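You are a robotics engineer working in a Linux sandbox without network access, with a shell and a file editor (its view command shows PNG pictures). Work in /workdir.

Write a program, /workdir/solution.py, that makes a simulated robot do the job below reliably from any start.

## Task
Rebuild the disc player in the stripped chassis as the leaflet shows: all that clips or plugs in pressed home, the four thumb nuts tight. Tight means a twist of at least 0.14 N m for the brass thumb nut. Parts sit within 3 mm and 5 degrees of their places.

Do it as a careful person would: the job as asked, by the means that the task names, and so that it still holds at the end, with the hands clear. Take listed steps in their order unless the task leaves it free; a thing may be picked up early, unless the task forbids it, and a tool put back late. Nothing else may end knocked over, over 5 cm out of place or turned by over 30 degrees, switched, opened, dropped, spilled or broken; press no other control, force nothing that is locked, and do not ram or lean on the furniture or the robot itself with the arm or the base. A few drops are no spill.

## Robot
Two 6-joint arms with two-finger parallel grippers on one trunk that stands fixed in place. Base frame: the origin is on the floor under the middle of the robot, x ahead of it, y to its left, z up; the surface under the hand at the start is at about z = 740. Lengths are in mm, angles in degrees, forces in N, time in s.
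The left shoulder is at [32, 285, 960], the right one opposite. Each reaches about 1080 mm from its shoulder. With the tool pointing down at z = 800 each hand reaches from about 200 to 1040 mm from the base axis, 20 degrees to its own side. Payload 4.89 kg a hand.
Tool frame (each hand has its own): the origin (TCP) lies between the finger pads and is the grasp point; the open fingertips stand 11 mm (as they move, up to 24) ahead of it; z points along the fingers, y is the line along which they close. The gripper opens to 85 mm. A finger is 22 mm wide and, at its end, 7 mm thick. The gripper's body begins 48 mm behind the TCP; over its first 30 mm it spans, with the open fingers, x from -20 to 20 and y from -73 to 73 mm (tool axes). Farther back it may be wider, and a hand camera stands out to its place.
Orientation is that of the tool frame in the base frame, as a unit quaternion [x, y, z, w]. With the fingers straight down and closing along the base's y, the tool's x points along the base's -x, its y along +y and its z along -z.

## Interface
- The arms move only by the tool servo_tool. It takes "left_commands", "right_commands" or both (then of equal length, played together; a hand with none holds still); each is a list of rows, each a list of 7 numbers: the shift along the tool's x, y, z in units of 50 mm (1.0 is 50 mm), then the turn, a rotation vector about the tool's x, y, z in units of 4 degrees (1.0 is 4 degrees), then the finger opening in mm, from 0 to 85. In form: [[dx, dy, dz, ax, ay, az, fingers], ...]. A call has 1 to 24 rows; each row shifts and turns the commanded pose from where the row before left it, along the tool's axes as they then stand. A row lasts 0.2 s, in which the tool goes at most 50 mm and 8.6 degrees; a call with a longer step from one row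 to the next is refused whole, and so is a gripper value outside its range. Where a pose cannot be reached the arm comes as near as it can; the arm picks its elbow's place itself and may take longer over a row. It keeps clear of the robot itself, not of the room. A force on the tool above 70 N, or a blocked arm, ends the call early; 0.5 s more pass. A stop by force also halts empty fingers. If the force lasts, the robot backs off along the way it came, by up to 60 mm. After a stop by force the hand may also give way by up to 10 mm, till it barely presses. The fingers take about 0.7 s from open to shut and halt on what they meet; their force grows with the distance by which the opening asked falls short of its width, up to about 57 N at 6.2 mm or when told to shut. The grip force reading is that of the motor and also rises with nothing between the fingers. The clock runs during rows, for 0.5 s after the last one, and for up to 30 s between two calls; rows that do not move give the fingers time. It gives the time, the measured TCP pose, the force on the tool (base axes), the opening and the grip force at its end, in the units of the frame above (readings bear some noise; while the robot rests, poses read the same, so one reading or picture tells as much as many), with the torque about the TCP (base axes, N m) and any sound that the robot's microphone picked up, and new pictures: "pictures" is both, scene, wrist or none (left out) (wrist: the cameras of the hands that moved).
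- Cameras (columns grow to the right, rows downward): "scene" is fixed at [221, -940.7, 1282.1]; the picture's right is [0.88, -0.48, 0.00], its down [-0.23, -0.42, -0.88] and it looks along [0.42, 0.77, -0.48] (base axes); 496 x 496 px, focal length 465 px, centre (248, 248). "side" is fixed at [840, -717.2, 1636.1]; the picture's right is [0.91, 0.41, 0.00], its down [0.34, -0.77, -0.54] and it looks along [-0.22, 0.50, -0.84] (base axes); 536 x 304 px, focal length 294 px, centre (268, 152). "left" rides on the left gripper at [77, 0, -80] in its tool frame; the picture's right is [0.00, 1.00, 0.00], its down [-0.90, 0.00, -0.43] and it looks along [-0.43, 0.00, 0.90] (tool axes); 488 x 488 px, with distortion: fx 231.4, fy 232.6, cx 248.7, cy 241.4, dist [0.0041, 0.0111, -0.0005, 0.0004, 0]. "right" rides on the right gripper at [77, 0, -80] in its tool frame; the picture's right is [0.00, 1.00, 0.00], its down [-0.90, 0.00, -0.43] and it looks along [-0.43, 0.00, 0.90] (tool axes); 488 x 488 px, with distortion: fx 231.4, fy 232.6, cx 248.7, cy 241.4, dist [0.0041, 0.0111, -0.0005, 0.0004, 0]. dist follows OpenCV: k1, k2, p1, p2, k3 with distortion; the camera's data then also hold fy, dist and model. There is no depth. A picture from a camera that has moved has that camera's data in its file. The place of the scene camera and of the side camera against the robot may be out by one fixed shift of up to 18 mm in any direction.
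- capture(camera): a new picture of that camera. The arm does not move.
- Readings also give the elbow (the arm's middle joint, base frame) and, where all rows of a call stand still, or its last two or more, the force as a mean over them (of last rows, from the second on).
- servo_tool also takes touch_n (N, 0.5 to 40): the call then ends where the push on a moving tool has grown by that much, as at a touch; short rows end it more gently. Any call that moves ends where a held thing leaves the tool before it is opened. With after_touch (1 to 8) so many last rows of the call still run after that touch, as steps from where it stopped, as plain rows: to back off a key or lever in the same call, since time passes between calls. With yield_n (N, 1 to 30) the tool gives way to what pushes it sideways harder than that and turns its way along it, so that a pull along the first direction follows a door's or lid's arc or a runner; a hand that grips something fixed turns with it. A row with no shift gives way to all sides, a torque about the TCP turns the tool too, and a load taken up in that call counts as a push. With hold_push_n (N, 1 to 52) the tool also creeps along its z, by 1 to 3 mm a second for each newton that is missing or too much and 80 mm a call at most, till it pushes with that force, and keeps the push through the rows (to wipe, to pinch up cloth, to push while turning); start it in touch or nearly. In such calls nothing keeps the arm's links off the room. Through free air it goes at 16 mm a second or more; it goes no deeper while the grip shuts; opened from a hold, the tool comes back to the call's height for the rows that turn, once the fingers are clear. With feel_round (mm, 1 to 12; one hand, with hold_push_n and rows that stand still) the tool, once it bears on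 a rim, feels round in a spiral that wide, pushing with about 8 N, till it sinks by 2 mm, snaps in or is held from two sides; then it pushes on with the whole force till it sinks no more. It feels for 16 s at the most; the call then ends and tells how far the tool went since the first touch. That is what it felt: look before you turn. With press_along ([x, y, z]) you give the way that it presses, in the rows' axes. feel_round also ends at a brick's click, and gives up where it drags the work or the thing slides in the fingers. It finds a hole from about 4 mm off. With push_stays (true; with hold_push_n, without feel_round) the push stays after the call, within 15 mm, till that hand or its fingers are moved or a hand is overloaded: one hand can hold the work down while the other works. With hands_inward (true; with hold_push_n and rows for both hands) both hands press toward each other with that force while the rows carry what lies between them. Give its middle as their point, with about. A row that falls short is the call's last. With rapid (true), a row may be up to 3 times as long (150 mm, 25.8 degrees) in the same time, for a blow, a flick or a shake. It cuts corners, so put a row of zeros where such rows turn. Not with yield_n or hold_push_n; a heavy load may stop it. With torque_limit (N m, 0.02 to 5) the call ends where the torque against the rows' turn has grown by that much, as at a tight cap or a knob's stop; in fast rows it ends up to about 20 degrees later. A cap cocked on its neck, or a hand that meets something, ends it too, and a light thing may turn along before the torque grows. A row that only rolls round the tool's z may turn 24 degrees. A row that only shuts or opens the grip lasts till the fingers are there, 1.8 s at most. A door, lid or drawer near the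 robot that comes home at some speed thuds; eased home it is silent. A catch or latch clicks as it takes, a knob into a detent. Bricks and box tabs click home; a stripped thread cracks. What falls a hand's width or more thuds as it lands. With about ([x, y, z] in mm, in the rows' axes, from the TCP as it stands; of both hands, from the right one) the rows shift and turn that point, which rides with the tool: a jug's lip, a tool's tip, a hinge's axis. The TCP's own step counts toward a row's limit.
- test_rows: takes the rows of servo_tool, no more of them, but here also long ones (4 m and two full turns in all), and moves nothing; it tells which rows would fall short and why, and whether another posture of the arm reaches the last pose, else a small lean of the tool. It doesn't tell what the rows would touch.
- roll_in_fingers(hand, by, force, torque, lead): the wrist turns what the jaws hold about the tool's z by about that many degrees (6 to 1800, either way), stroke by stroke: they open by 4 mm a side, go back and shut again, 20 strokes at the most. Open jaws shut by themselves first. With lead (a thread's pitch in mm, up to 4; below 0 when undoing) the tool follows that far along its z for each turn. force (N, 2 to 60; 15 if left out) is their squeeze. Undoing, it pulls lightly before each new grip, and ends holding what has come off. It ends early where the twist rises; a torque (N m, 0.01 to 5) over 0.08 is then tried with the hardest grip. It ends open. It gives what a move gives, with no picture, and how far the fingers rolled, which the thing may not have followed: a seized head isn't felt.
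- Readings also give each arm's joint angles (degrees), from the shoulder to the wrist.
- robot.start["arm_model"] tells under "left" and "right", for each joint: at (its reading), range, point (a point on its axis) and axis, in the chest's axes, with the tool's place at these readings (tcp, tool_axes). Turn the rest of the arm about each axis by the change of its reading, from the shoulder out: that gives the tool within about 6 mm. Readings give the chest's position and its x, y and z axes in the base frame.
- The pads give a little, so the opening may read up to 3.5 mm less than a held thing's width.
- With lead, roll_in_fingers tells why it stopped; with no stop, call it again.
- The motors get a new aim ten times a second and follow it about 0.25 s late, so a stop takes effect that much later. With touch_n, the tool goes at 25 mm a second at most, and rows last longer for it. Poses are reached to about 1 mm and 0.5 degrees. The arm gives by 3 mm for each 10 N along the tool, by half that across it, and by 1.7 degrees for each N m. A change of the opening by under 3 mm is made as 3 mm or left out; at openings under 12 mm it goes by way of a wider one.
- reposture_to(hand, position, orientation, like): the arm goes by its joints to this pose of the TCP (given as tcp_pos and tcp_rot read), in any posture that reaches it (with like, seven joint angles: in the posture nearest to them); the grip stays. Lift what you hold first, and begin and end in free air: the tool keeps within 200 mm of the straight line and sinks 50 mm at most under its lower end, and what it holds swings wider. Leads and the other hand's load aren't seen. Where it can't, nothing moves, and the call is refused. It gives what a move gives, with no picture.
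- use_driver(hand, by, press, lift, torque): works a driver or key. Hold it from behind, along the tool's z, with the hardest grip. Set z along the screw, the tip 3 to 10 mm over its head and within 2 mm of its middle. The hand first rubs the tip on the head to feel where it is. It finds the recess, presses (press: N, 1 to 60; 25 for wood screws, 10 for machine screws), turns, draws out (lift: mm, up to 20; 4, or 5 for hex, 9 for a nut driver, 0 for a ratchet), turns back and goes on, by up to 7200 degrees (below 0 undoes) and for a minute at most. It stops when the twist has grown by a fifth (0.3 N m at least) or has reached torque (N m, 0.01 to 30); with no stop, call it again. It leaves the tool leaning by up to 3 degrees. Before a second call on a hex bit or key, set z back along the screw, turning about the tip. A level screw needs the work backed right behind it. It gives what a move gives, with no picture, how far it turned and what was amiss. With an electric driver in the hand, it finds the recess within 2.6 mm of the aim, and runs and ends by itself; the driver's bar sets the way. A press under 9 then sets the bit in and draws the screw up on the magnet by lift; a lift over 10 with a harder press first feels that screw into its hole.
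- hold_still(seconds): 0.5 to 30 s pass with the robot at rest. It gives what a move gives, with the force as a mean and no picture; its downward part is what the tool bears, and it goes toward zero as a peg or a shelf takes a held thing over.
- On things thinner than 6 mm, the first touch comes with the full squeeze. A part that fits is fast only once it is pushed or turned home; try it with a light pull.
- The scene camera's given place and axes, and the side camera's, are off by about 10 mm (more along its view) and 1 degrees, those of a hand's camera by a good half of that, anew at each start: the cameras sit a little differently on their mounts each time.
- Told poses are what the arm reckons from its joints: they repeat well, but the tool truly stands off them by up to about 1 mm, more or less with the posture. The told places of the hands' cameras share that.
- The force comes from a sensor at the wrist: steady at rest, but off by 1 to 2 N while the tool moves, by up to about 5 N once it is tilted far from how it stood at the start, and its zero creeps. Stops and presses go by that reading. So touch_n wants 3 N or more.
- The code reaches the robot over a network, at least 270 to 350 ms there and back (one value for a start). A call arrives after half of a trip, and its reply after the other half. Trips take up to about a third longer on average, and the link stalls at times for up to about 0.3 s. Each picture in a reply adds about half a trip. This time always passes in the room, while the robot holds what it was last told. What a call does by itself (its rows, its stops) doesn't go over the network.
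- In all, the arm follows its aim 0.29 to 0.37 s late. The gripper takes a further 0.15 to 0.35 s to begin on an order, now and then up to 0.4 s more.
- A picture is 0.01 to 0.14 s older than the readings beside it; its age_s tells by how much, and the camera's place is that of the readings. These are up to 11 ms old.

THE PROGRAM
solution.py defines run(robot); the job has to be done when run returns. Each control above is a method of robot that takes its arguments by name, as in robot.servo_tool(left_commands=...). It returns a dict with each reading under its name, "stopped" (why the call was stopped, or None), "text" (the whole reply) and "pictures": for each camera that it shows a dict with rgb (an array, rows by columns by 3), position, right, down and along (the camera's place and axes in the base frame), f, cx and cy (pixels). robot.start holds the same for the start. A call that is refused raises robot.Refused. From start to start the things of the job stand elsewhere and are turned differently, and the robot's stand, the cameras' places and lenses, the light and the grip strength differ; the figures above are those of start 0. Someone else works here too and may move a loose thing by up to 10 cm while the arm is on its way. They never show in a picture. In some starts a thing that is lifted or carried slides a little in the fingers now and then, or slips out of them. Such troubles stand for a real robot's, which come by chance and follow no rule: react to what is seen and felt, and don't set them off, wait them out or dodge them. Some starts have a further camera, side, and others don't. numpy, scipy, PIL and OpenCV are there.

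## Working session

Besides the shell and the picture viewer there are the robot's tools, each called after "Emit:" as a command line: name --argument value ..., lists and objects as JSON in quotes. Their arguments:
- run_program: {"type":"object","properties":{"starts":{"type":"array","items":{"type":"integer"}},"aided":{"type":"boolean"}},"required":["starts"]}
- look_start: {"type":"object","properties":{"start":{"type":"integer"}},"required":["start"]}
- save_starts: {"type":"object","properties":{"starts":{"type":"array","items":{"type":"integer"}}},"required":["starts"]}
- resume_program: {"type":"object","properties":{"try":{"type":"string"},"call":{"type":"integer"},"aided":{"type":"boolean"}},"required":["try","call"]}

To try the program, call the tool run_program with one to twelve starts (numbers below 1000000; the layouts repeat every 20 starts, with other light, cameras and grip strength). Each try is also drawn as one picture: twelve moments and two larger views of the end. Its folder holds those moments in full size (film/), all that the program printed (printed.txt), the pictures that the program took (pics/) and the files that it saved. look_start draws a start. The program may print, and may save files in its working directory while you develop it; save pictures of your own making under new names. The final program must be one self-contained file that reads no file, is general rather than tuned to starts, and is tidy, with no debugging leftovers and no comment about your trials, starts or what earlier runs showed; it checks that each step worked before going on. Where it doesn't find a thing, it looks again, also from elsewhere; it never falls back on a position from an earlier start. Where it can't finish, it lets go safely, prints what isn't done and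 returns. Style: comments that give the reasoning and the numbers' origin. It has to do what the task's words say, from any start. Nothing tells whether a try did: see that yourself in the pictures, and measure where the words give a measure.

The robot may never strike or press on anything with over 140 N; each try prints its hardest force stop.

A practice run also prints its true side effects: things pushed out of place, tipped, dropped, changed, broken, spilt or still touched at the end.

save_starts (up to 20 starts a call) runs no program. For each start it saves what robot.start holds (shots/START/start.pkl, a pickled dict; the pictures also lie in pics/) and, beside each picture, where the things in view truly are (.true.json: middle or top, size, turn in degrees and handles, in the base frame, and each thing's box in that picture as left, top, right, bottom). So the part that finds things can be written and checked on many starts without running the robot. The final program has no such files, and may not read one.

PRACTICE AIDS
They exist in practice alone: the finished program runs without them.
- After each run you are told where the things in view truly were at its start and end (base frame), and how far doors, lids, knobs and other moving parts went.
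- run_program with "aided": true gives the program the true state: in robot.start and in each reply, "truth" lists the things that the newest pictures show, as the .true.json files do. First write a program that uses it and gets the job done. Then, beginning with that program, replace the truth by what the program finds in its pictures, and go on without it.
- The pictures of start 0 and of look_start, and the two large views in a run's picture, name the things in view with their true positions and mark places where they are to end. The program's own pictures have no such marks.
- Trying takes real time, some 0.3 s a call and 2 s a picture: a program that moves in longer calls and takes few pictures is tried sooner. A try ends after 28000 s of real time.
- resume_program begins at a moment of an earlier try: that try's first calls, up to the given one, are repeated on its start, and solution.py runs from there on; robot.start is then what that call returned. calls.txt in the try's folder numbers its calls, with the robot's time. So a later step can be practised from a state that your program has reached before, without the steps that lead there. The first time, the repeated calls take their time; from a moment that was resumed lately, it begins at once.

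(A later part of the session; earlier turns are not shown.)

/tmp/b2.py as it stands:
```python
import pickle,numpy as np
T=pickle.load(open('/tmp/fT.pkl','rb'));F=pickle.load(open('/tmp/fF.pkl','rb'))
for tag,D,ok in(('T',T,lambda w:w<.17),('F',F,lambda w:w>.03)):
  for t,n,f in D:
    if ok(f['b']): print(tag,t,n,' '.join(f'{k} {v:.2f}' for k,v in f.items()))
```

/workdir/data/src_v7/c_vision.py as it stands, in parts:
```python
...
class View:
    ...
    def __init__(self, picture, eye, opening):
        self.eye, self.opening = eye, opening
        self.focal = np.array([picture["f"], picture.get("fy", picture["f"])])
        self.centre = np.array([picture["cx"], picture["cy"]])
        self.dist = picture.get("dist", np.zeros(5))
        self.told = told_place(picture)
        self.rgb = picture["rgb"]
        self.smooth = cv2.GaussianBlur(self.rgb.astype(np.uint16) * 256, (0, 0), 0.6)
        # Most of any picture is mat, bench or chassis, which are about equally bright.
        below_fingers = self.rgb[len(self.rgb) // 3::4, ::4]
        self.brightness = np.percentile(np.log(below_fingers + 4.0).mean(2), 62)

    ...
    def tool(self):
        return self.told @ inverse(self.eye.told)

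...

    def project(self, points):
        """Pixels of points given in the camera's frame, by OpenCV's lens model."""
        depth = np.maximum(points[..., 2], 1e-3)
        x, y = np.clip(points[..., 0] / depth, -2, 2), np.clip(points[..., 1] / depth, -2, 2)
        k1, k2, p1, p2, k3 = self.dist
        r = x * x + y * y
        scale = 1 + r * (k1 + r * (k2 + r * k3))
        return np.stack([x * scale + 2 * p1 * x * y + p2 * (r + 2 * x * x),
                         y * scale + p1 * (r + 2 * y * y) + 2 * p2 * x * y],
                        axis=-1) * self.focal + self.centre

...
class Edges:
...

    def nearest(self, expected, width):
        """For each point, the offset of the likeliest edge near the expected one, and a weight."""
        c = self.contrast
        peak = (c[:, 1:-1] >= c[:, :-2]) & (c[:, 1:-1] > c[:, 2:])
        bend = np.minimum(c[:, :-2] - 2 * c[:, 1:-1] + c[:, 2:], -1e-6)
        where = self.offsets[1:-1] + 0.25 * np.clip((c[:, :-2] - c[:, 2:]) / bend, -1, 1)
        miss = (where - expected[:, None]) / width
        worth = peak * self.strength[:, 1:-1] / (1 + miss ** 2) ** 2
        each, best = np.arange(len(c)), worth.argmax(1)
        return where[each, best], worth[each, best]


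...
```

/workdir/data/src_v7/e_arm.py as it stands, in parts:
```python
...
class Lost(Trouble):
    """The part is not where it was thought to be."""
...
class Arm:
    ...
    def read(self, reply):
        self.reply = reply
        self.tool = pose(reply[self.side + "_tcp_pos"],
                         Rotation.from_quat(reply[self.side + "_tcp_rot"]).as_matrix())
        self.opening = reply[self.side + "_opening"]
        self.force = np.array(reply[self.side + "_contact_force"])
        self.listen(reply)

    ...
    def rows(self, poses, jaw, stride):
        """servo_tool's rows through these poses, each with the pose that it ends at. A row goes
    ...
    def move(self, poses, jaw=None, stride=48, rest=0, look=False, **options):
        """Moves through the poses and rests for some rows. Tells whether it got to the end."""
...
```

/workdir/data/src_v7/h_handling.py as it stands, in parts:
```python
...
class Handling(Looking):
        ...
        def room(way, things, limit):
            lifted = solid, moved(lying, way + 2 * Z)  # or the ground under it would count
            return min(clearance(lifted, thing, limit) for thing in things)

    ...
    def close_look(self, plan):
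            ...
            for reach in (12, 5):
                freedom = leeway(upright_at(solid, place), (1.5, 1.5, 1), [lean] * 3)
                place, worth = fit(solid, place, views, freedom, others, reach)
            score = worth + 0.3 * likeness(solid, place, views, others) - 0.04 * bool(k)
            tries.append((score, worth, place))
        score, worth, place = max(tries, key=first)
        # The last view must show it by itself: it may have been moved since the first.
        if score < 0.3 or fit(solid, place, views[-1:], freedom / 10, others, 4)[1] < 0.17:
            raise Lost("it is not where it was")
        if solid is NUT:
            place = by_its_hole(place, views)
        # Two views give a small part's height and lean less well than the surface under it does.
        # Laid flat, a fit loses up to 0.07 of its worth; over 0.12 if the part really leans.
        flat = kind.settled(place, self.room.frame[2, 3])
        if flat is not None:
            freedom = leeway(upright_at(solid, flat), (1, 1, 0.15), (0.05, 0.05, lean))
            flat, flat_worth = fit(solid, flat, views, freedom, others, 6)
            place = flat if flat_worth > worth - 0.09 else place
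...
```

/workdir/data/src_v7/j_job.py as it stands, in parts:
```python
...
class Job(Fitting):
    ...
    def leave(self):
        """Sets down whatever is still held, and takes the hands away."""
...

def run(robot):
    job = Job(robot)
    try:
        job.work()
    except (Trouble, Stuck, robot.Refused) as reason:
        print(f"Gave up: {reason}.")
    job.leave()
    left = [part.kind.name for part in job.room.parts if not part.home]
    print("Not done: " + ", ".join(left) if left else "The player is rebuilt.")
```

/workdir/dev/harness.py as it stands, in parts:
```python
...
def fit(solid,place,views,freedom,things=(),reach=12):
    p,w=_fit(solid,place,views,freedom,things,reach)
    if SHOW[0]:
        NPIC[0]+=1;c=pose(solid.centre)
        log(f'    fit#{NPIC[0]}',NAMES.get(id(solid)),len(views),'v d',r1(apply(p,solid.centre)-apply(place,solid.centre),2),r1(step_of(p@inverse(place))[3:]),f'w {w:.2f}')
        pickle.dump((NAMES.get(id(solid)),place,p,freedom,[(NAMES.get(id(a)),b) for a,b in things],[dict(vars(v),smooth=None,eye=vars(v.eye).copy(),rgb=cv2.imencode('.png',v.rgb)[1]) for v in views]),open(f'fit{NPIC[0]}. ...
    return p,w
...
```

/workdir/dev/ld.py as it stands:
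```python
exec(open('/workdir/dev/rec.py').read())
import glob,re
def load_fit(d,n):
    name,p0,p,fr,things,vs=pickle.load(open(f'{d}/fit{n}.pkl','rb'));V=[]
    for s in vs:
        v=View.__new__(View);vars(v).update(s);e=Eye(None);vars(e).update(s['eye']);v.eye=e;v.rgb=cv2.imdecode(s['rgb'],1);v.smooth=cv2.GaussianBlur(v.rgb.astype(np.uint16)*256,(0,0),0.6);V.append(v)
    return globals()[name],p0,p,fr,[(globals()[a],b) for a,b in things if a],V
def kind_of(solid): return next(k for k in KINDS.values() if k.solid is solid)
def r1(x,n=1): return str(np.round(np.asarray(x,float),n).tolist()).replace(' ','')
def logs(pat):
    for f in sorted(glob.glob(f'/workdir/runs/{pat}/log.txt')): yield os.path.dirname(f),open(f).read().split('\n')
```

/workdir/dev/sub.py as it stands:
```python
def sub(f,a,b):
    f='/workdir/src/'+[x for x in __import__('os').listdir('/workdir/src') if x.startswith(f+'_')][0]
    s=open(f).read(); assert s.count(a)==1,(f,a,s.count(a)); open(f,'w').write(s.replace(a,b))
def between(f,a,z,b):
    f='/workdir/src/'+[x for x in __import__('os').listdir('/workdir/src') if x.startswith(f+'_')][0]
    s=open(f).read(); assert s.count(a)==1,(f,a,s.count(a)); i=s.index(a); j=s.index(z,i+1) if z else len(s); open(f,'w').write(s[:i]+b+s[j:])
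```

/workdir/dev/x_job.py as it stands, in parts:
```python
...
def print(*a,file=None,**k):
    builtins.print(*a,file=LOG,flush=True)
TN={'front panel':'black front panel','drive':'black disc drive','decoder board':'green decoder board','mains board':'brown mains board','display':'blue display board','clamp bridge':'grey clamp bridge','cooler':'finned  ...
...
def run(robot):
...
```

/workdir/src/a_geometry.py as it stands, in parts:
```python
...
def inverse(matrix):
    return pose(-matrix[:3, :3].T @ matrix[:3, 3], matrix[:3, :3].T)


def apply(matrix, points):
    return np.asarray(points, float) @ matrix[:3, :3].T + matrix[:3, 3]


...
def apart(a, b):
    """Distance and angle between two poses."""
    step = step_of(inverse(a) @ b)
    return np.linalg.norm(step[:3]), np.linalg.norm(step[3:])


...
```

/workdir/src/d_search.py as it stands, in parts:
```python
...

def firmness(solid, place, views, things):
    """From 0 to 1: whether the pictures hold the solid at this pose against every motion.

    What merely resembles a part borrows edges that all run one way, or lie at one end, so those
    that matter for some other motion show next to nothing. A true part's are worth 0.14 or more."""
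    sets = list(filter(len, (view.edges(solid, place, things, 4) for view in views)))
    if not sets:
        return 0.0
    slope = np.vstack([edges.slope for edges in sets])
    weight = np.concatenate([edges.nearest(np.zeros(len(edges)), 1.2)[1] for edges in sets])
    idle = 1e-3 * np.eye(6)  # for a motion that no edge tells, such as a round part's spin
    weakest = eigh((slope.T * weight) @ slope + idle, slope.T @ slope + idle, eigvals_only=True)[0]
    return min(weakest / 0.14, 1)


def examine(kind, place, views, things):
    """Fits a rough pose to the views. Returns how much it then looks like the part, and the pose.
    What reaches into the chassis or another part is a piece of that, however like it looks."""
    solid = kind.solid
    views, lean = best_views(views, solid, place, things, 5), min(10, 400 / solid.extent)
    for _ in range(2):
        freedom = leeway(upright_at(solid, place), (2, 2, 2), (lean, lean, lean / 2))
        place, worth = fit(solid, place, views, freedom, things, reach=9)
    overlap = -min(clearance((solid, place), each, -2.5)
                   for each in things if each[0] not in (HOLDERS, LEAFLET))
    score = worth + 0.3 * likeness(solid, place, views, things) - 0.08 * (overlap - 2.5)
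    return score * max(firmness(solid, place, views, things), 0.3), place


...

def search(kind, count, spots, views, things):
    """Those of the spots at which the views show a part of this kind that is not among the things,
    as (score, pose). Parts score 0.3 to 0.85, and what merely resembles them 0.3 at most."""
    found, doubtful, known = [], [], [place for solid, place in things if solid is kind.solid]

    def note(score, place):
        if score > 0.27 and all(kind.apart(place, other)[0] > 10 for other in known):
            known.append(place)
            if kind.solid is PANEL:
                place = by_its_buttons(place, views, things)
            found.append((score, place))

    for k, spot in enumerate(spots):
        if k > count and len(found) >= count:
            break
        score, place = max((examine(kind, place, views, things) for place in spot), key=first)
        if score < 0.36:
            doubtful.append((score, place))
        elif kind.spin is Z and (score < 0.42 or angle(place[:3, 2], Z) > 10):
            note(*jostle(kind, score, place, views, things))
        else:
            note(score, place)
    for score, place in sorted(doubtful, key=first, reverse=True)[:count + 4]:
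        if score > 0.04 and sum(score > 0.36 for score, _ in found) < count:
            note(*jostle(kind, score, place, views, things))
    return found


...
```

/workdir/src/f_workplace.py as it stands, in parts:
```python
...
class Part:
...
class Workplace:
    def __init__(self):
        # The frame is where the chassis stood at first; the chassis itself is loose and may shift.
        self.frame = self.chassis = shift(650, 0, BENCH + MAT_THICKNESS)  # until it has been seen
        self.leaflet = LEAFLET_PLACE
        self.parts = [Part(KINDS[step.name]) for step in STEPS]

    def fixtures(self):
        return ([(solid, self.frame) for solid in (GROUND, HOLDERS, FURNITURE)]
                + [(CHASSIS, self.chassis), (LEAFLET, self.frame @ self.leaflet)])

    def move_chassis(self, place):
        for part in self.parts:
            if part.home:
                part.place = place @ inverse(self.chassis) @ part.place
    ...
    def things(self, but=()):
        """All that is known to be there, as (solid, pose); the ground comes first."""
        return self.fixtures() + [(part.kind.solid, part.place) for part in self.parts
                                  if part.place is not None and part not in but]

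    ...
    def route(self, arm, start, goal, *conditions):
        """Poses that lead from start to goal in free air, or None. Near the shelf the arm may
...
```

```bash
cd /workdir && cat > /tmp/t9.py <<'E'
exec(open('/workdir/dev/sub.py').read())
between('d','def firmness(','def examine(','''def firmness(kind, place, views, things):
    """From 0 to 1: whether edges of its own hold a part at this pose against every motion.

    What merely resembles it borrows the edges of other things, or edges that all run one way or
    lie at one end. A true part's edges are worth 0.13 or more even for the least held motion."""
    # A motion that no edge tells is not held, unless it is a round part's spin.
    spin = np.r_[0, 0, 0, 0 * Z if kind.spin is None else kind.spin]
    found, expected = 1e-3 * np.outer(spin, spin), 1e-3 * np.eye(6)
    for view in views:
        edges = view.edges(kind.solid, place, things, 4)
        if len(edges):
            weight = edges.nearest(np.zeros(len(edges)), 1.2)[1]
            for thing in things:
                weight[edges.run_along(view.known_edges(*thing))] = 0
            found = found + (edges.slope.T * weight) @ edges.slope
            expected = expected + edges.slope.T @ edges.slope
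    return min(eigh(found, expected, eigvals_only=True)[0] / 0.13, 1)


''')
sub('d','firmness(solid, place','firmness(kind, place')
sub('c','''    def project(self''','''    def known_edges(self, solid, place):
        """The edges of a thing whose pose is known; they are asked for over and over."""
        key = solid, place.tobytes()
        if key not in self.cache:
            self.cache[key] = self.edges(solid, place, (), 1)
        return self.cache[key]

    def project(self''')
sub('c','''        self.eye, self.opening = eye, opening
''','''        self.eye, self.opening, self.cache = eye, opening, {}
''')
sub('c','''    def nearest(self, expected''','''    def run_along(self, others):
        """Which of these points lie on one of the other edges, to 1.5 pixels and 25 degrees."""
        if not len(others):
            return []
        offsets = self.pixels[:, None] - others.pixels
        nearest = (offsets ** 2).sum(2).argmin(1)
        offset, normals = offsets[np.arange(len(self)), nearest], others.normals[nearest]
        return ((np.abs((offset * normals).sum(1)) < 1.5) & (np.linalg.norm(offset, axis=1) < 4)
                & (np.abs((self.normals * normals).sum(1)) > 0.9))

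    def nearest(self, expected''')
E
python3 /tmp/t9.py; sed -i 's/v=View.__new__(View);vars(v).update(s);/v=View.__new__(View);vars(v).update(s);v.cache={};/' dev/ld.py; sed -i 's/dict(vars(v),smooth=None,/dict(vars(v),smooth=None,cache=None,/' dev/harness.py; sed -i 's#/tmp/tr#/workdir/data/tr#g' dev/t_feat.py
export OMP_NUM_THREADS=1 OPENBLAS_NUM_THREADS=1; (python3 dev/t_cases.py /tmp/ph1.pkl phantom 3 4 5 13 10 > /tmp/o1 & python3 dev/t_cases.py /tmp/ph2.pkl phantom 17 22 27 28 9 15 > /tmp/o2; wait; cat /tmp/o1 /tmp/o2; python3 dev/t_feat.py /tmp/fF.pkl /tmp/ph1.pkl /tmp/ph2.pkl; sed -i 's/w>.03/w>-1/' /tmp/b2.py; python3 /tmp/b2.py | grep ^F | sed 's/0\././g';  python3 dev/t_cases.py /tmp/tr1.pkl true $(seq 0 19) > /tmp/o1 & python3 dev/t_cases.py /tmp/tr2.pkl true $(seq 21 31) > /tmp/o2; wait; cat /tmp/o1 /tmp/o2) > /tmp/res 2>&1
```

```text
Still running in the background as job /tmp/bash_jobs.1000/a3023f7842f2 (pid 8475).
```

```bash
cat /tmp/res
```

```text
3  277s
4  214s
5  119s
13  64s
10  fuse 0.32 330s
17  fuse 0.36 200s
22  347s
27  185s
28  27s
9  46s
15  25s
F p10 fuse n 469.00 a .10 b .10 c .10 w .52 w3 .29 w6 .29 nov .35 like -.43 gap -2.71 nv 4.00 wmin .49 vis 1.00
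F p17 fuse n 291.00 a .13 b .13 c .13 w .31 w3 .17 w6 .15 nov .30 like .16 gap .49 nv 3.00 wmin .17 vis .86
0 damper 0.70 off 118 1s; 1 fuse 0.61 off 2 1s; 2 switch 0.54 off 0 4s; 3 fuse 0.61 off 1 2s; 4 tuner 0.49 off 0 3s; 5 clamp bridge 0.48 off 2 4s; 6 display 0.80 off 0 3s; 7 fuse 0.51 off 6 1s; 8 fuse 0.54 off 6 1s; 9 damper 0.65 off 0 2s; 10 decoder board 0.72 off 0 2s; 11 damper 0.79 off 1 2s; 12 thumb nut 0.63 off 1 6s; 13 display 0.86 off 1 3s; 14 thumb nut 0.66 off 181 1s; 15 display False 17s; 16 display 0.69 off 0 2s; 17 mains board 0.56 off 1 2s; 18 mains board 0.39 off 0 6s; 19 mains board 0.44 off 0 12s; 21 mains board 0.41 off 1 9s; 22 mains board False 9s; 23 mains board False 4s; 24 mains board 0.36 off 1 12s; 25 mains board False 14s; 26 mains board 0.41 off 1 8s; 27 cooler 0.73 off 1 3s; 28 front panel 0.43 off 1 3s; 29 thumb nut 0.41 off 1 5s; 30 mains board 0.50 off 1 2s; 31 decoder board 0.59 off 0 4s; 
```

```bash
cd /workdir && cat > /tmp/t10.py <<'E'
exec(open('/workdir/dev/sub.py').read())
sub('f','''        self.parts = [Part(KINDS[step.name]) for step in STEPS]
''','''        self.parts = [Part(KINDS[step.name]) for step in STEPS]
        self.misses, self.decoys = [], []

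    def note_miss(self, part):
        """What has thrice passed for a part from afar, but not from near by, is something else."""
        self.misses.append(part.place)
        if sum(part.kind.apart(part.place, place)[0] < 10 for place in self.misses) >= 3:
            self.decoys.append((part.kind.solid, part.place))
''')
sub('h','''            raise Lost("it is not where it was")
''','''            self.room.note_miss(part)
            raise Lost("it is not where it was")
''')
sub('g','''spots, views, things)
''','''spots, views, things + room.decoys)
''')
between('j','def run(robot)',None,'''def run(robot):
    job = Job(robot)
    for stage in (job.work, job.leave):
        try:
            stage()
        except Exception as reason:  # whatever it is, the hand has to let go and the end be told
            print(f"Gave up: {reason}.")
    left = [part.kind.name for part in job.room.parts if not part.home]
    print("Not done: " + ", ".join(left) if left else "The player is rebuilt.")
''')
E
python3 /tmp/t10.py; python3 dev/lint.py; cat > dev/patch.py <<'E'
# practice only: lets each part go once on its way, to exercise the recovery
_tr=Job.travel;DROPPED=set();RNG=[None]
def travel(self,arm,goal,jaw=None,load=None,but=(),look=False):
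    RNG[0]=RNG[0] or np.random.default_rng(int(self.robot.start['pictures']['left']['rgb'].sum()) if 'rgb' in self.robot.start['pictures']['left'] else 1)
    if load and id(but[0]) not in DROPPED and RNG[0].random()<{'damper':.3,'thumb nut':.3,'front panel':1,'clamp bridge':1,'display':.8}.get(but[0].kind.name,.55):
        way=self.room.route(arm,arm.aim,goal,min(arm.opening,85),self.room.things(but),load);rows=way and arm.rows(way[:-1],0,30)
        if rows and len(rows)>4:
            DROPPED.add(id(but[0]));rows=[r for r,_ in rows[:RNG[0].integers(4,len(rows)+1)]]
            for r in rows[-2:]: r[6]=min(85,arm.opening+25)
            for c in (rows[:-24][-24:],rows[-24:]) if len(rows)<=48 else (rows[:24],):
                if c: arm.read(self.robot.servo_tool(**{arm.side+'_commands':c},pictures='none'))
            arm.aim=arm.tool;log('DROP',but[0].kind.name,r1(apply(inverse(self.room.frame),arm.tool[:3,3])))
            arm.move([],min(85,arm.opening+10),rest=3);arm.move([],0,rest=1);raise Lost('dropped on purpose')
    return _tr(self,arm,goal,jaw,load,but,look)
Job.travel=travel
_co2=Job.carry_out;FAILS=[]
def co2(self,step):
    try: _co2(self,step)
    except Exception:
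        log('STEP FAILED',step.name,traceback.format_exc());FAILS.append(step)
        for c in('left','right','scene'): self.robot.capture(camera=c)
        log('TRUTH',[(t['name'],r1(apply(inverse(self.room.frame),t['centre']))) for t in self.robot.last if t['name']==TN[step.name] and 'centre' in t])
        if len(FAILS)>2 or step.name in('decoder board','mains board','damper','drive'): raise
        self.leave()
Job.carry_out=co2
E
cat solution.py; cp -r src data/src_v8
```

```text
shadows __init__ askew
unused in_the_chassis {'relief', 'kind'}
unused askew {'relief'}
exec(open('/workdir/dev/x_job.py').read())
```

Emit:
run_program --starts '[126,127,128,129,130,131,132,133,134,135,136,137]' --aided true

```text
start 126: the program ran to its end; ended at 3186 s after 872 calls; force stops 0; side effects: none; picture: runs/039_start126/film.png
truly, at the start (base frame, mm): stripped player chassis middle [627.0, -25.0, 777.0], turned -90.0 degrees; mains switch block middle [819.0, 373.0, 762.0], turned -135.0 degrees; blue rubber damper middle [516.0, 427.0, 747.0], turned 0.0 degrees; blue rubber damper middle [384.0, 412.0, 746.0], turned -35.0 degrees; blue rubber damper middle [717.0, 381.0, 754.0], turned 79.0 degrees; blue rubber damper middle [842.0, 300.0, 747.0], turned 90.0 degrees; black disc drive middle [578.0, 250.0, 764.0], turned 170.0 degrees; blue display board middle [776.0, -397.0, 766.0], turned -90.0 degrees; black front panel middle [784.0, 15.0, 771.0], turned -90.0 degrees; brown mains board middle [734.0, 265.0, 762.0], turned 0.0 degrees; green decoder board middle [600.0, -287.0, 762.0], turned -90.0 degrees; white ceramic fuse middle [842.0, 227.0, 743.0], turned -114.0 degrees; finned cooler middle [679.0, -375.0, 758.0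], turned 173.0 degrees; tuner module middle [706.0, -315.0, 755.0], turned 63.0 degrees; brass thumb nut middle [552.0, -402.0, 754.0], turned 82.0 degrees; brass thumb nut middle [473.0, -440.0, 746.0], turned -145.0 degrees
truly, at the end (base frame, mm): stripped player chassis middle [530.0, 261.0, 774.0], turned -105.0 degrees; mains switch block middle [655.0, 370.0, 792.0], turned -105.0 degrees; blue rubber damper middle [472.0, 227.0, 763.0], turned 113.0 degrees; blue rubber damper middle [580.0, 198.0, 769.0], turned -138.0 degrees; blue rubber damper middle [609.0, 306.0, 768.0], turned 80.0 degrees; blue rubber damper middle [501.0, 335.0, 763.0], turned 100.0 degrees; black disc drive middle [539.0, 267.0, 787.0], turned -105.0 degrees; blue display board middle [579.0, -243.0, 753.0], turned -21.0 degrees; black front panel middle [740.0, 9.0, 753.0], turned -90.0 degrees; brown mains board middle [574.0, 392.0, 782.0], turned -105.0 degrees; green decoder board middle [510.0, 134.0, 782.0], turned -105.0 degrees; white ceramic fuse middle [535.0, 402.0, 776.0], turned -105.0 degrees; finned cooler middle [471.0, 146.0, 781.0], turned -105.0 degrees; tuner module middle [509.0, 102.0, 787.0], turned -105.0 degrees; brass thumb nut middle [608.0, 306.0, 788.0], turned 99.0 degrees; brass thumb nut middle [471.0, 227.0, 782.0], turned -175.0 degrees
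left 2 ['display']

start 127: the program ran to its end; ended at 2335 s after 653 calls; force stops 0; side effects: none; picture: runs/039_start127/film.png
truly, at the start (base frame, mm): stripped player chassis middle [577.0, -75.0, 777.0], turned -90.0 degrees; mains switch block middle [793.0, 343.0, 759.0], turned 72.0 degrees; blue rubber damper middle [410.0, 127.0, 746.0], turned 109.0 degrees; blue rubber damper middle [426.0, 351.0, 746.0], turned -144.0 degrees; blue rubber damper middle [706.0, 305.0, 754.0], turned -2.0 degrees; blue rubber damper middle [732.0, 360.0, 754.0], turned -58.0 degrees; black disc drive middle [547.0, 210.0, 764.0], turned -90.0 degrees; blue display board middle [777.0, -487.0, 753.0], turned -102.0 degrees; black front panel middle [734.0, -35.0, 771.0], turned -90.0 degrees; brown mains board middle [684.0, 215.0, 762.0], turned 0.0 degrees; green decoder board middle [550.0, -337.0, 762.0], turned -90.0 degrees; white ceramic fuse middle [794.0, 177.0, 743.0], turned -118.0 degrees; finned cooler middle [664.0, -313.0, 758.0], turned -90.0 degrees; tuner module middle [646.0, -423.0, 754.0], turned 179.0 degrees; brass thumb nut middle [494.0, -459.0, 754.0], turned 161.0 degrees; brass thumb nut middle [453.0, -512.0, 748.0], turned 115.0 degrees
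truly, at the end (base frame, mm): stripped player chassis middle [576.0, -75.0, 777.0], turned -90.0 degrees; mains switch block middle [668.0, 63.0, 791.0], turned -90.0 degrees; blue rubber damper middle [528.0, -11.0, 769.0], turned 109.0 degrees; blue rubber damper middle [640.0, -10.0, 769.0], turned -2.0 degrees; blue rubber damper middle [529.0, -123.0, 769.0], turned -60.0 degrees; black disc drive middle [584.0, -67.0, 791.0], turned -90.0 degrees; blue display board middle [796.0, -476.0, 748.0], turned -83.0 degrees; black front panel middle [734.0, -35.0, 771.0], turned -90.0 degrees; brown mains board middle [584.0, 63.0, 785.0], turned -90.0 degrees; green decoder board middle [592.0, -203.0, 785.0], turned -90.0 degrees; white ceramic fuse middle [846.0, 154.0, 743.0], turned -116.0 degrees; finned cooler middle [551.0, -201.0, 786.0], turned -90.0 degrees; tuner module middle [600.0, -234.0, 790.0], turned -90.0 degrees; brass thumb nut middle [640.0, -10.0, 788.0], turned -148.0 degrees; brass thumb nut middle [528.0, -11.0, 788.0], turned 138.0 degrees; brass thumb nut middle [667.0, -118.0, 772.0], turned -96.0 degrees
left 4 ['fuse']

start 128: the program ran to its end; ended at 2785 s after 717 calls; force stops 0; side effects: none; picture: runs/039_start128/film.png
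truly, at the start (base frame, mm): stripped player chassis middle [627.0, 25.0, 777.0], turned -90.0 degrees; mains switch block middle [672.0, 474.0, 760.0], turned -103.0 degrees; blue rubber damper middle [455.0, 313.0, 746.0], turned -128.0 degrees; blue rubber damper middle [560.0, 464.0, 754.0], turned 103.0 degrees; blue rubber damper middle [809.0, 442.0, 754.0], turned -58.0 degrees; blue rubber damper middle [797.0, 363.0, 754.0], turned -121.0 degrees; black disc drive middle [597.0, 310.0, 764.0], turned -90.0 degrees; blue display board middle [745.0, -383.0, 753.0], turned 82.0 degrees; black front panel middle [784.0, 65.0, 771.0], turned -90.0 degrees; brown mains board middle [734.0, 315.0, 762.0], turned 0.0 degrees; green decoder board middle [600.0, -237.0, 762.0], turned -90.0 degrees; white ceramic fuse middle [844.0, 388.0, 743.0], turned -100.0 degrees; finned cooler middle [714.0, -213.0, 758.0], turned -90.0 degrees; tuner module middle [728.0, -309.0, 754.0], turned 151.0 degrees; brass thumb nut middle [561.0, -326.0, 754.0], turned 167.0 degrees; brass thumb nut middle [658.0, -425.0, 749.0], turned 179.0 degrees
truly, at the end (base frame, mm): stripped player chassis middle [627.0, 25.0, 777.0], turned -90.0 degrees; mains switch block middle [719.0, 164.0, 791.0], turned -90.0 degrees; blue rubber damper middle [691.0, 90.0, 769.0], turned -126.0 degrees; blue rubber damper middle [691.0, -23.0, 769.0], turned 87.0 degrees; blue rubber damper middle [579.0, 89.0, 769.0], turned -119.0 degrees; blue rubber damper middle [579.0, -23.0, 769.0], turned 170.0 degrees; black disc drive middle [635.0, 34.0, 791.0], turned -90.0 degrees; blue display board middle [553.0, -91.0, 781.0], turned -90.0 degrees; black front panel middle [669.0, 52.0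, 812.0], turned -92.0 degrees; brown mains board middle [635.0, 163.0, 785.0], turned -90.0 degrees; green decoder board middle [642.0, -103.0, 785.0], turned -90.0 degrees; finned cooler middle [601.0, -101.0, 786.0], turned -90.0 degrees; tuner module middle [650.0, -134.0, 790.0], turned -90.0 degrees; brass thumb nut middle [579.0, 89.0, 788.0], turned 0.0 degrees; brass thumb nut middle [579.0, -23.0, 788.0], turned 164.0 degrees; grey clamp bridge middle [635.0, 34.0, 806.0], turned -90.0 degrees
left 1 ['front panel']

start 129: the program ran to its end; ended at 1557 s after 524 calls; force stops 0; side effects: dp damper4 on the floor; picture: runs/039_start129/film.png
truly, at the start (base frame, mm): stripped player chassis middle [727.0, 25.0, 777.0], turned -90.0 degrees; mains switch block middle [819.0, 434.0, 762.0], turned 180.0 degrees; blue rubber damper middle [680.0, 475.0, 746.0], turned -93.0 degrees; blue rubber damper middle [624.0, 422.0, 754.0], turned 37.0 degrees; blue rubber damper middle [924.0, 273.0, 754.0], turned -148.0 degrees; blue rubber damper middle [911.0, 476.0, 747.0], turned 1.0 degrees; black disc drive middle [697.0, 310.0, 764.0], turned -90.0 degrees; blue display board middle [936.0, -358.0, 752.0], turned 135.0 degrees; black front panel middle [884.0, 65.0, 771.0], turned -90.0 degrees; brown mains board middle [834.0, 315.0, 762.0], turned 0.0 degrees; green decoder board middle [700.0, -237.0, 762.0], turned -90.0 degrees; white ceramic fuse middle [921.0, 327.0, 751.0], turned -81.0 degrees; finned cooler middle [814.0, -213.0, 758.0], turned -90.0 degrees; tuner module middle [816.0, -287.0, 766.0], turned -90.0 degrees; brass thumb nut middle [730.0, -357.0, 754.0], turned 60.0 degrees; brass thumb nut middle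 [791.0, -378.0, 754.0], turned -153.0 degrees
truly, at the end (base frame, mm): stripped player chassis middle [729.0, 26.0, 777.0], turned -91.0 degrees; mains switch block middle [823.0, 163.0, 791.0], turned -91.0 degrees; blue rubber damper middle [793.0, -23.0, 769.0], turned 156.0 degrees; blue rubber damper middle [794.0, 89.0, 769.0], turned 22.0 degrees; blue rubber damper middle [682.0, 90.0, 769.0], turned 128.0 degrees; blue rubber damper middle [370.0, 990.0, 6.0], turned -62.0 degrees; black disc drive middle [697.0, 310.0, 764.0], turned -90.0 degrees; blue display board middle [938.0, -358.0, 752.0], turned 135.0 degrees; black front panel middle [884.0, 65.0, 771.0], turned -90.0 degrees; brown mains board middle [739.0, 164.0, 785.0], turned -91.0 degrees; green decoder board middle [743.0, -102.0, 785.0], turned -91.0 degrees; white ceramic fuse middle [721.0, 187.0, 776.0], turned -89.0 degrees; finned cooler middle [702.0, -100.0, 786.0], turned 90.0 degrees; tuner module middle [750.0, -133.0, 790.0], turned -91.0 degrees; brass thumb nut middle [730.0, -357.0, 754.0], turned 60.0 degrees; brass thumb nut middle [791.0, -378.0, 754.0], turned -153.0 degrees
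left 10 ['fuse']

start 130: the program ran to its end; ended at 1449 s after 510 calls; force stops 0; side effects: none; picture: runs/039_start130/film.png
truly, at the start (base frame, mm): stripped player chassis middle [727.0, -75.0, 777.0], turned -90.0 degrees; mains switch block middle [840.0, 347.0, 762.0], turned 78.0 degrees; blue rubber damper middle [604.0, 134.0, 746.0], turned -65.0 degrees; blue rubber damper middle [502.0, 119.0, 746.0], turned -77.0 degrees; blue rubber damper middle [913.0, 161.0, 754.0], turned -34.0 degrees; blue rubber damper middle [900.0, 373.0, 747.0], turned 2.0 degrees; black disc drive middle [697.0, 210.0, 764.0], turned -90.0 degrees; blue display board middle [874.0, -296.0, 753.0], turned -84.0 degrees; black front panel middle [884.0, -35.0, 771.0], turned -90.0 degrees; brown mains board middle [834.0, 215.0, 762.0], turned 0.0 degrees; green decoder board middle [700.0, -337.0, 762.0], turned -90.0 degrees; white ceramic fuse middle [897.0, 290.0, 751.0], turned -2.0 degrees; finned cooler middle [814.0, -313.0, 758.0], turned -90.0 degrees; tuner module middle [759.0, -405.0, 754.0], turned 165.0 degrees; brass thumb nut middle [786.0, -442.0, 754.0], turned 105.0 degrees; brass thumb nut middle [604.0, -506.0, 748.0], turned -124.0 degrees
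truly, at the end (base frame, mm): stripped player chassis middle [728.0, -75.0, 777.0], turned -90.0 degrees; mains switch block middle [820.0, 63.0, 791.0], turned -90.0 degrees; blue rubber damper middle [791.0, -123.0, 769.0], turned -98.0 degrees; blue rubber damper middle [792.0, -11.0, 769.0], turned -65.0 degrees; blue rubber damper middle [680.0, -11.0, 769.0], turned 38.0 degrees; black disc drive middle [697.0, 210.0, 764.0], turned -90.0 degrees; blue display board middle [874.0, -296.0, 753.0], turned -84.0 degrees; black front panel middle [884.0, -35.0, 771.0], turned -90.0 degrees; brown mains board middle [736.0, 63.0, 785.0], turned -90.0 degrees; green decoder board middle [742.0, -203.0, 785.0], turned -90.0 degrees; white ceramic fuse middle [696.0, 63.0, 782.0], turned 90.0 degrees; finned cooler middle [701.0, -201.0, 786.0], turned -90.0 degrees; tuner module middle [750.0, -234.0, 790.0], turned -90.0 degrees; brass thumb nut middle [786.0, -442.0, 754.0], turned 105.0 degrees; brass thumb nut middle [604.0, -506.0, 748.0], turned -124.0 degrees; brass thumb nut middle [820.0, -438.0, 754.0], turned -173.0 degrees
left 9 ['damper']

start 131: the program ran to its end; ended at 3096 s after 765 calls; force stops 0; side effects: none; picture: runs/039_start131/film.png
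truly, at the start (base frame, mm): stripped player chassis middle [677.0, 75.0, 777.0], turned -90.0 degrees; mains switch block middle [802.0, 466.0, 762.0], turned -142.0 degrees; blue rubber damper middle [622.0, 473.0, 754.0], turned -70.0 degrees; blue rubber damper middle [629.0, 508.0, 754.0], turned -104.0 degrees; blue rubber damper middle [694.0, 524.0, 749.0], turned 161.0 degrees; blue rubber damper middle [802.0, 527.0, 747.0], turned -1.0 degrees; black disc drive middle [605.0, 363.0, 764.0], turned 104.0 degrees; blue display board middle [889.0, -353.0, 752.0], turned 50.0 degrees; black front panel middle [834.0, 115.0, 771.0], turned -90.0 degrees; brown mains board middle [784.0, 365.0, 762.0], turned 0.0 degrees; green decoder board middle [650.0, -187.0, 762.0], turned -90.0 degrees; white ceramic fuse middle [876.0, 475.0, 751.0], turned 44.0 degrees; finned cooler middle [717.0, -281.0, 758.0], turned -6.0 degrees; tuner module middle [766.0, -237.0, 766.0], turned -90.0 degrees; brass thumb nut middle [629.0, -266.0, 754.0], turned -15.0 degrees; brass thumb nut middle [568.0, -326.0, 754.0], turned -150.0 degrees
truly, at the end (base frame, mm): stripped player chassis middle [676.0, 75.0, 777.0], turned -90.0 degrees; mains switch block middle [769.0, 213.0, 791.0], turned -90.0 degrees; blue rubber damper middle [741.0, 27.0, 769.0], turned -84.0 degrees; blue rubber damper middle [740.0, 139.0, 769.0], turned -133.0 degrees; blue rubber damper middle [628.0, 27.0, 769.0], turned -80.0 degrees; blue rubber damper middle [628.0, 139.0, 769.0], turned -68.0 degrees; black disc drive middle [684.0, 83.0, 791.0], turned -90.0 degrees; blue display board middle [602.0, -41.0, 781.0], turned -90.0 degrees; black front panel middle [725.0, 78.0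, 805.0], turned -82.0 degrees; brown mains board middle [684.0, 213.0, 785.0], turned -90.0 degrees; green decoder board middle [691.0, -53.0, 785.0], turned -90.0 degrees; white ceramic fuse middle [644.0, 213.0, 782.0], turned 90.0 degrees; finned cooler middle [677.0, -184.0, 766.0], turned 99.0 degrees; tuner module middle [699.0, -84.0, 790.0], turned -90.0 degrees; brass thumb nut middle [628.0, 27.0, 788.0], turned 34.0 degrees; grey clamp bridge middle [684.0, 83.0, 806.0], turned -90.0 degrees
left 2 ['cooler']

start 132: the program ran to its end; ended at 2741 s after 645 calls; force stops 0; side effects: none; picture: runs/039_start132/film.png
truly, at the start (base frame, mm): stripped player chassis middle [577.0, 25.0, 777.0], turned -90.0 degrees; mains switch block middle [776.0, 393.0, 762.0], turned -93.0 degrees; blue rubber damper middle [372.0, 262.0, 746.0], turned 11.0 degrees; blue rubber damper middle [426.0, 309.0, 746.0], turned -38.0 degrees; blue rubber damper middle [639.0, 475.0, 746.0], turned -11.0 degrees; blue rubber damper middle [690.0, 420.0, 754.0], turned 8.0 degrees; black disc drive middle [547.0, 310.0, 764.0], turned -90.0 degrees; blue display board middle [790.0, -377.0, 752.0], turned -116.0 degrees; black front panel middle [734.0, 65.0, 771.0], turned -90.0 degrees; brown mains board middle [684.0, 315.0, 762.0], turned 0.0 degrees; green decoder board middle [519.0, -221.0, 762.0], turned 90.0 degrees; white ceramic fuse middle [757.0, 315.0, 759.0], turned -90.0 degrees; finned cooler middle [491.0, -304.0, 758.0], turned 25.0 degrees; tuner module middle [659.0, -322.0, 754.0], turned -4.0 degrees; brass thumb nut middle [611.0, -196.0, 754.0], turned -95.0 degrees; brass thumb nut middle [424.0, -397.0, 746.0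], turned 117.0 degrees
truly, at the end (base frame, mm): stripped player chassis middle [576.0, 25.0, 777.0], turned -90.0 degrees; mains switch block middle [669.0, 163.0, 791.0], turned -90.0 degrees; blue rubber damper middle [640.0, -23.0, 769.0], turned 12.0 degrees; blue rubber damper middle [528.0, -23.0, 769.0], turned 173.0 degrees; blue rubber damper middle [529.0, 89.0, 769.0], turned -128.0 degrees; blue rubber damper middle [640.0, 90.0, 769.0], turned -22.0 degrees; black disc drive middle [584.0, 33.0, 791.0], turned -90.0 degrees; blue display board middle [502.0, -91.0, 781.0], turned -90.0 degrees; black front panel middle [752.0, 65.0, 763.0], turned -90.0 degrees; brown mains board middle [585.0, 163.0, 785.0], turned -90.0 degrees; green decoder board middle [591.0, -103.0, 785.0], turned -90.0 degrees; white ceramic fuse middle [545.0, 163.0, 782.0], turned -90.0 degrees; finned cooler middle [550.0, -101.0, 786.0], turned 90.0 degrees; tuner module middle [599.0, -134.0, 790.0], turned -90.0 degrees; brass thumb nut middle [528.0, 90.0, 788.0], turned -148.0 degrees; brass thumb nut middle [640.0, -23.0, 788.0], turned 150.0 degrees
left 1 ['front panel']

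start 133: the program ran to its end; ended at 2671 s after 634 calls; force stops 0; side effects: none; picture: runs/039_start133/film.png
truly, at the start (base frame, mm): stripped player chassis middle [727.0, 25.0, 777.0], turned -90.0 degrees; mains switch block middle [836.0, 441.0, 762.0], turned 167.0 degrees; blue rubber damper middle [602.0, 276.0, 746.0], turned -172.0 degrees; blue rubber damper middle [580.0, 386.0, 746.0], turned -150.0 degrees; blue rubber damper middle [914.0, 384.0, 754.0], turned -75.0 degrees; blue rubber damper middle [892.0, 461.0, 754.0], turned 126.0 degrees; black disc drive middle [697.0, 310.0, 764.0], turned -90.0 degrees; blue display board middle [910.0, -420.0, 752.0], turned 86.0 degrees; black front panel middle [884.0, 65.0, 771.0], turned -90.0 degrees; brown mains board middle [834.0, 315.0, 762.0], turned 0.0 degrees; green decoder board middle [700.0, -237.0, 762.0], turned -90.0 degrees; white ceramic fuse middle [768.0, 458.0, 751.0], turned 127.0 degrees; finned cooler middle [825.0, -204.0, 758.0], turned 116.0 degrees; tuner module middle [816.0, -287.0, 766.0], turned -90.0 degrees; brass thumb nut middle [653.0, -308.0, 754.0], turned -18.0 degrees; brass thumb nut middle [562.0, -415.0, 746.0], turned 31.0 degrees
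truly, at the end (base frame, mm): stripped player chassis middle [727.0, 25.0, 777.0], turned -90.0 degrees; mains switch block middle [819.0, 163.0, 791.0], turned -90.0 degrees; blue rubber damper middle [679.0, 89.0, 769.0], turned -141.0 degrees; blue rubber damper middle [790.0, -23.0, 769.0], turned -163.0 degrees; blue rubber damper middle [791.0, 89.0, 769.0], turned -64.0 degrees; blue rubber damper middle [678.0, -23.0, 769.0], turned 143.0 degrees; black disc drive middle [735.0, 33.0, 791.0], turned -90.0 degrees; blue display board middle [652.0, -91.0, 781.0], turned -90.0 degrees; black front panel middle [772.0, 25.0, 812.0], turned -89.0 degrees; brown mains board middle [735.0, 163.0, 785.0], turned -90.0 degrees; green decoder board middle [742.0, -103.0, 785.0], turned -90.0 degrees; white ceramic fuse middle [695.0, 163.0, 782.0], turned 90.0 degrees; finned cooler middle [701.0, -101.0, 786.0], turned 90.0 degrees; tuner module middle [749.0, -134.0, 790.0], turned -90.0 degrees; brass thumb nut middle [679.0, 89.0, 788.0], turned 58.0 degrees; brass thumb nut middle [679.0, -23.0, 788.0], turned -76.0 degrees
left 1 ['front panel']

start 134: the program ran to its end; ended at 2497 s after 686 calls; force stops 0; side effects: none; picture: runs/039_start134/film.png
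truly, at the start (base frame, mm): stripped player chassis middle [627.0, 75.0, 777.0], turned -90.0 degrees; mains switch block middle [690.0, 528.0, 759.0], turned 42.0 degrees; blue rubber damper middle [350.0, 252.0, 746.0], turned -22.0 degrees; blue rubber damper middle [550.0, 502.0, 754.0], turned -13.0 degrees; blue rubber damper middle [691.0, 396.0, 754.0], turned -155.0 degrees; blue rubber damper middle [805.0, 315.0, 754.0], turned 92.0 degrees; black disc drive middle [551.0, 360.0, 764.0], turned 7.0 degrees; blue display board middle [754.0, -327.0, 753.0], turned -119.0 degrees; black front panel middle [784.0, 115.0, 771.0], turned -90.0 degrees; brown mains board middle [819.0, 473.0, 762.0], turned 77.0 degrees; green decoder board middle [600.0, -187.0, 762.0], turned -90.0 degrees; white ceramic fuse middle [643.0, 420.0, 751.0], turned 87.0 degrees; finned cooler middle [747.0, -163.0, 758.0], turned 7.0 degrees; tuner module middle [619.0, -258.0, 754.0], turned -23.0 degrees; brass thumb nut middle [532.0, -271.0, 754.0], turned -104.0 degrees; brass thumb nut middle [540.0, -321.0, 754.0], turned 12.0 degrees
truly, at the end (base frame, mm): stripped player chassis middle [628.0, 76.0, 777.0], turned -91.0 degrees; mains switch block middle [722.0, 213.0, 791.0], turned -91.0 degrees; blue rubber damper middle [692.0, 27.0, 769.0], turned -43.0 degrees; black disc drive middle [636.0, 84.0, 791.0], turned -91.0 degrees; blue display board middle [552.0, -40.0, 781.0], turned -91.0 degrees; black front panel middle [537.0, 77.0, 786.0], turned -91.0 degrees; brown mains board middle [637.0, 214.0, 785.0], turned -90.0 degrees; green decoder board middle [641.0, -52.0, 785.0], turned -91.0 degrees; white ceramic fuse middle [597.0, 214.0, 782.0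], turned 90.0 degrees; finned cooler middle [600.0, -50.0, 786.0], turned 89.0 degrees; tuner module middle [649.0, -83.0, 790.0], turned -91.0 degrees; brass thumb nut middle [579.0, 28.0, 788.0], turned -154.0 degrees; brass thumb nut middle [691.0, 27.0, 788.0], turned 42.0 degrees; brass thumb nut middle [581.0, 140.0, 788.0], turned 28.0 degrees; brass thumb nut middle [693.0, 139.0, 788.0], turned -118.0 degrees; grey clamp bridge middle [636.0, 84.0, 806.0], turned 89.0 degrees
left 0 []

start 135: the program ran to its end; ended at 3928 s after 913 calls; force stops 0; side effects: none; picture: runs/039_start135/film.png
truly, at the start (base frame, mm): stripped player chassis middle [577.0, 25.0, 777.0], turned -90.0 degrees; mains switch block middle [716.0, 417.0, 762.0], turned -90.0 degrees; blue rubber damper middle [557.0, 456.0, 754.0], turned 74.0 degrees; blue rubber damper middle [374.0, 314.0, 746.0], turned 81.0 degrees; blue rubber damper middle [626.0, 406.0, 754.0], turned 36.0 degrees; blue rubber damper middle [769.0, 427.0, 754.0], turned 140.0 degrees; black disc drive middle [547.0, 310.0, 764.0], turned -90.0 degrees; blue display board middle [726.0, -347.0, 766.0], turned -90.0 degrees; black front panel middle [734.0, 65.0, 771.0], turned -90.0 degrees; brown mains board middle [684.0, 315.0, 762.0], turned 0.0 degrees; green decoder board middle [550.0, -237.0, 762.0], turned -90.0 degrees; white ceramic fuse middle [621.0, 449.0, 751.0], turned 63.0 degrees; finned cooler middle [679.0, -365.0, 758.0], turned -54.0 degrees; tuner module middle [679.0, -268.0, 755.0], turned 82.0 degrees; brass thumb nut middle [491.0, -333.0, 754.0], turned 5.0 degrees; brass thumb nut middle [484.0, -367.0, 754.0], turned 80.0 degrees
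truly, at the end (base frame, mm): stripped player chassis middle [575.0, 25.0, 777.0], turned -90.0 degrees; mains switch block middle [668.0, 162.0, 791.0], turned -90.0 degrees; blue rubber damper middle [639.0, -23.0, 769.0], turned 61.0 degrees; blue rubber damper middle [527.0, -22.0, 769.0], turned 80.0 degrees; blue rubber damper middle [639.0, 89.0, 769.0], turned 22.0 degrees; blue rubber damper middle [527.0, 89.0, 769.0], turned 91.0 degrees; black disc drive middle [583.0, 33.0, 791.0], turned -90.0 degrees; blue display board middle [550.0, -178.0, 786.0], turned -89.0 degrees; black front panel middle [641.0, 55.0, 804.0], turned -93.0 degrees; brown mains board middle [584.0, 163.0, 785.0], turned -90.0 degrees; green decoder board middle [590.0, -103.0, 785.0], turned -90.0 degrees; white ceramic fuse middle [544.0, 163.0, 782.0], turned 90.0 degrees; finned cooler middle [549.0, -101.0, 786.0], turned -90.0 degrees; tuner module middle [597.0, -134.0, 790.0], turned -90.0 degrees; brass thumb nut middle [527.0, 89.0, 788.0], turned 20.0 degrees; brass thumb nut middle [527.0, -23.0, 788.0], turned 50.0 degrees
left 2 ['display']

start 136: the program ran to its end; ended at 3778 s after 863 calls; force stops 0; side effects: none; picture: runs/039_start136/film.png
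truly, at the start (base frame, mm): stripped player chassis middle [677.0, 75.0, 777.0], turned -90.0 degrees; mains switch block middle [860.0, 472.0, 762.0], turned 165.0 degrees; blue rubber damper middle [491.0, 455.0, 746.0], turned -53.0 degrees; blue rubber damper middle [512.0, 346.0, 746.0], turned -90.0 degrees; blue rubber damper middle [785.0, 467.0, 754.0], turned -73.0 degrees; blue rubber damper middle [694.0, 508.0, 754.0], turned 145.0 degrees; black disc drive middle [647.0, 360.0, 764.0], turned -90.0 degrees; blue display board middle [826.0, -297.0, 766.0], turned -90.0 degrees; black front panel middle [834.0, 115.0, 771.0], turned -90.0 degrees; brown mains board middle [784.0, 365.0, 762.0], turned 0.0 degrees; green decoder board middle [650.0, -187.0, 762.0], turned -90.0 degrees; white ceramic fuse middle [896.0, 290.0, 743.0], turned -142.0 degrees; finned cooler middle [767.0, -292.0, 758.0], turned -120.0 degrees; tuner module middle [787.0, -179.0, 754.0], turned 102.0 degrees; brass thumb nut middle [706.0, -261.0, 754.0], turned 2.0 degrees; brass thumb nut middle [554.0, -319.0, 749.0], turned 160.0 degrees
truly, at the end (base frame, mm): stripped player chassis middle [675.0, 72.0, 777.0], turned -90.0 degrees; mains switch block middle [767.0, 210.0, 791.0], turned -90.0 degrees; blue rubber damper middle [627.0, 24.0, 769.0], turned -68.0 degrees; blue rubber damper middle [627.0, 136.0, 769.0], turned -82.0 degrees; black disc drive middle [683.0, 81.0, 791.0], turned -90.0 degrees; blue display board middle [682.0, -126.0, 789.0], turned -90.0 degrees; black front panel middle [834.0, 115.0, 771.0], turned -90.0 degrees; brown mains board middle [682.0, 210.0, 785.0], turned -90.0 degrees; green decoder board middle [691.0, -56.0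, 785.0], turned -90.0 degrees; white ceramic fuse middle [451.0, 135.0, 743.0], turned -77.0 degrees; finned cooler middle [650.0, -54.0, 786.0], turned 90.0 degrees; tuner module middle [622.0, -195.0, 754.0], turned -180.0 degrees; brass thumb nut middle [739.0, 137.0, 788.0], turned 24.0 degrees; brass thumb nut middle [627.0, 24.0, 788.0], turned 116.0 degrees; brass thumb nut middle [739.0, 25.0, 788.0], turned 139.0 degrees; brass thumb nut middle [627.0, 136.0, 788.0], turned 21.0 degrees
left 4 ['fuse']

start 137: the program ran to its end; ended at 3915 s after 1110 calls; force stops 0; side effects: none; picture: runs/039_start137/film.png
truly, at the start (base frame, mm): stripped player chassis middle [577.0, 25.0, 777.0], turned -90.0 degrees; mains switch block middle [792.0, 448.0, 759.0], turned 57.0 degrees; blue rubber damper middle [329.0, 339.0, 746.0], turned 28.0 degrees; blue rubber damper middle [565.0, 481.0, 747.0], turned 168.0 degrees; blue rubber damper middle [791.0, 328.0, 746.0], turned -11.0 degrees; blue rubber damper middle [639.0, 451.0, 754.0], turned 60.0 degrees; black disc drive middle [547.0, 310.0, 764.0], turned -90.0 degrees; blue display board middle [763.0, -354.0, 753.0], turned 13.0 degrees; black front panel middle [734.0, 65.0, 771.0], turned -90.0 degrees; brown mains board middle [684.0, 315.0, 762.0], turned 0.0 degrees; green decoder board middle [550.0, -237.0, 762.0], turned -90.0 degrees; white ceramic fuse middle [765.0, 261.0, 751.0], turned 87.0 degrees; finned cooler middle [661.0, -228.0, 758.0], turned 34.0 degrees; tuner module middle [583.0, -335.0, 754.0], turned 98.0 degrees; brass thumb nut middle [524.0, -324.0, 754.0], turned 93.0 degrees; brass thumb nut middle [608.0, -386.0, 754.0], turned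 174.0 degrees
truly, at the end (base frame, mm): stripped player chassis middle [574.0, -93.0, 777.0], turned -104.0 degrees; mains switch block middle [698.0, 19.0, 791.0], turned -104.0 degrees; blue rubber damper middle [653.0, -47.0, 769.0], turned 2.0 degrees; blue rubber damper middle [516.0, -128.0, 769.0], turned -96.0 degrees; blue rubber damper middle [544.0, -19.0, 769.0], turned -56.0 degrees; blue rubber damper middle [625.0, -155.0, 769.0], turned 31.0 degrees; black disc drive middle [584.0, -87.0, 791.0], turned -104.0 degrees; blue display board middle [836.0, -347.0, 745.0], turned 118.0 degrees; black front panel middle [734.0, 65.0, 771.0], turned -90.0 degrees; brown mains board middle [616.0, 39.0, 785.0], turned -104.0 degrees; green decoder board middle [557.0, -220.0, 785.0], turned -104.0 degrees; white ceramic fuse middle [577.0, 48.0, 782.0], turned 76.0 degrees; finned cooler middle [518.0, -208.0, 786.0], turned 76.0 degrees; tuner module middle [542.0, -258.0, 789.0], turned -104.0 degrees; brass thumb nut middle [652.0, -47.0, 788.0], turned 97.0 degrees; brass thumb nut middle [624.0, -155.0, 788.0], turned 35.0 degrees
left 3 ['thumb nut']
```

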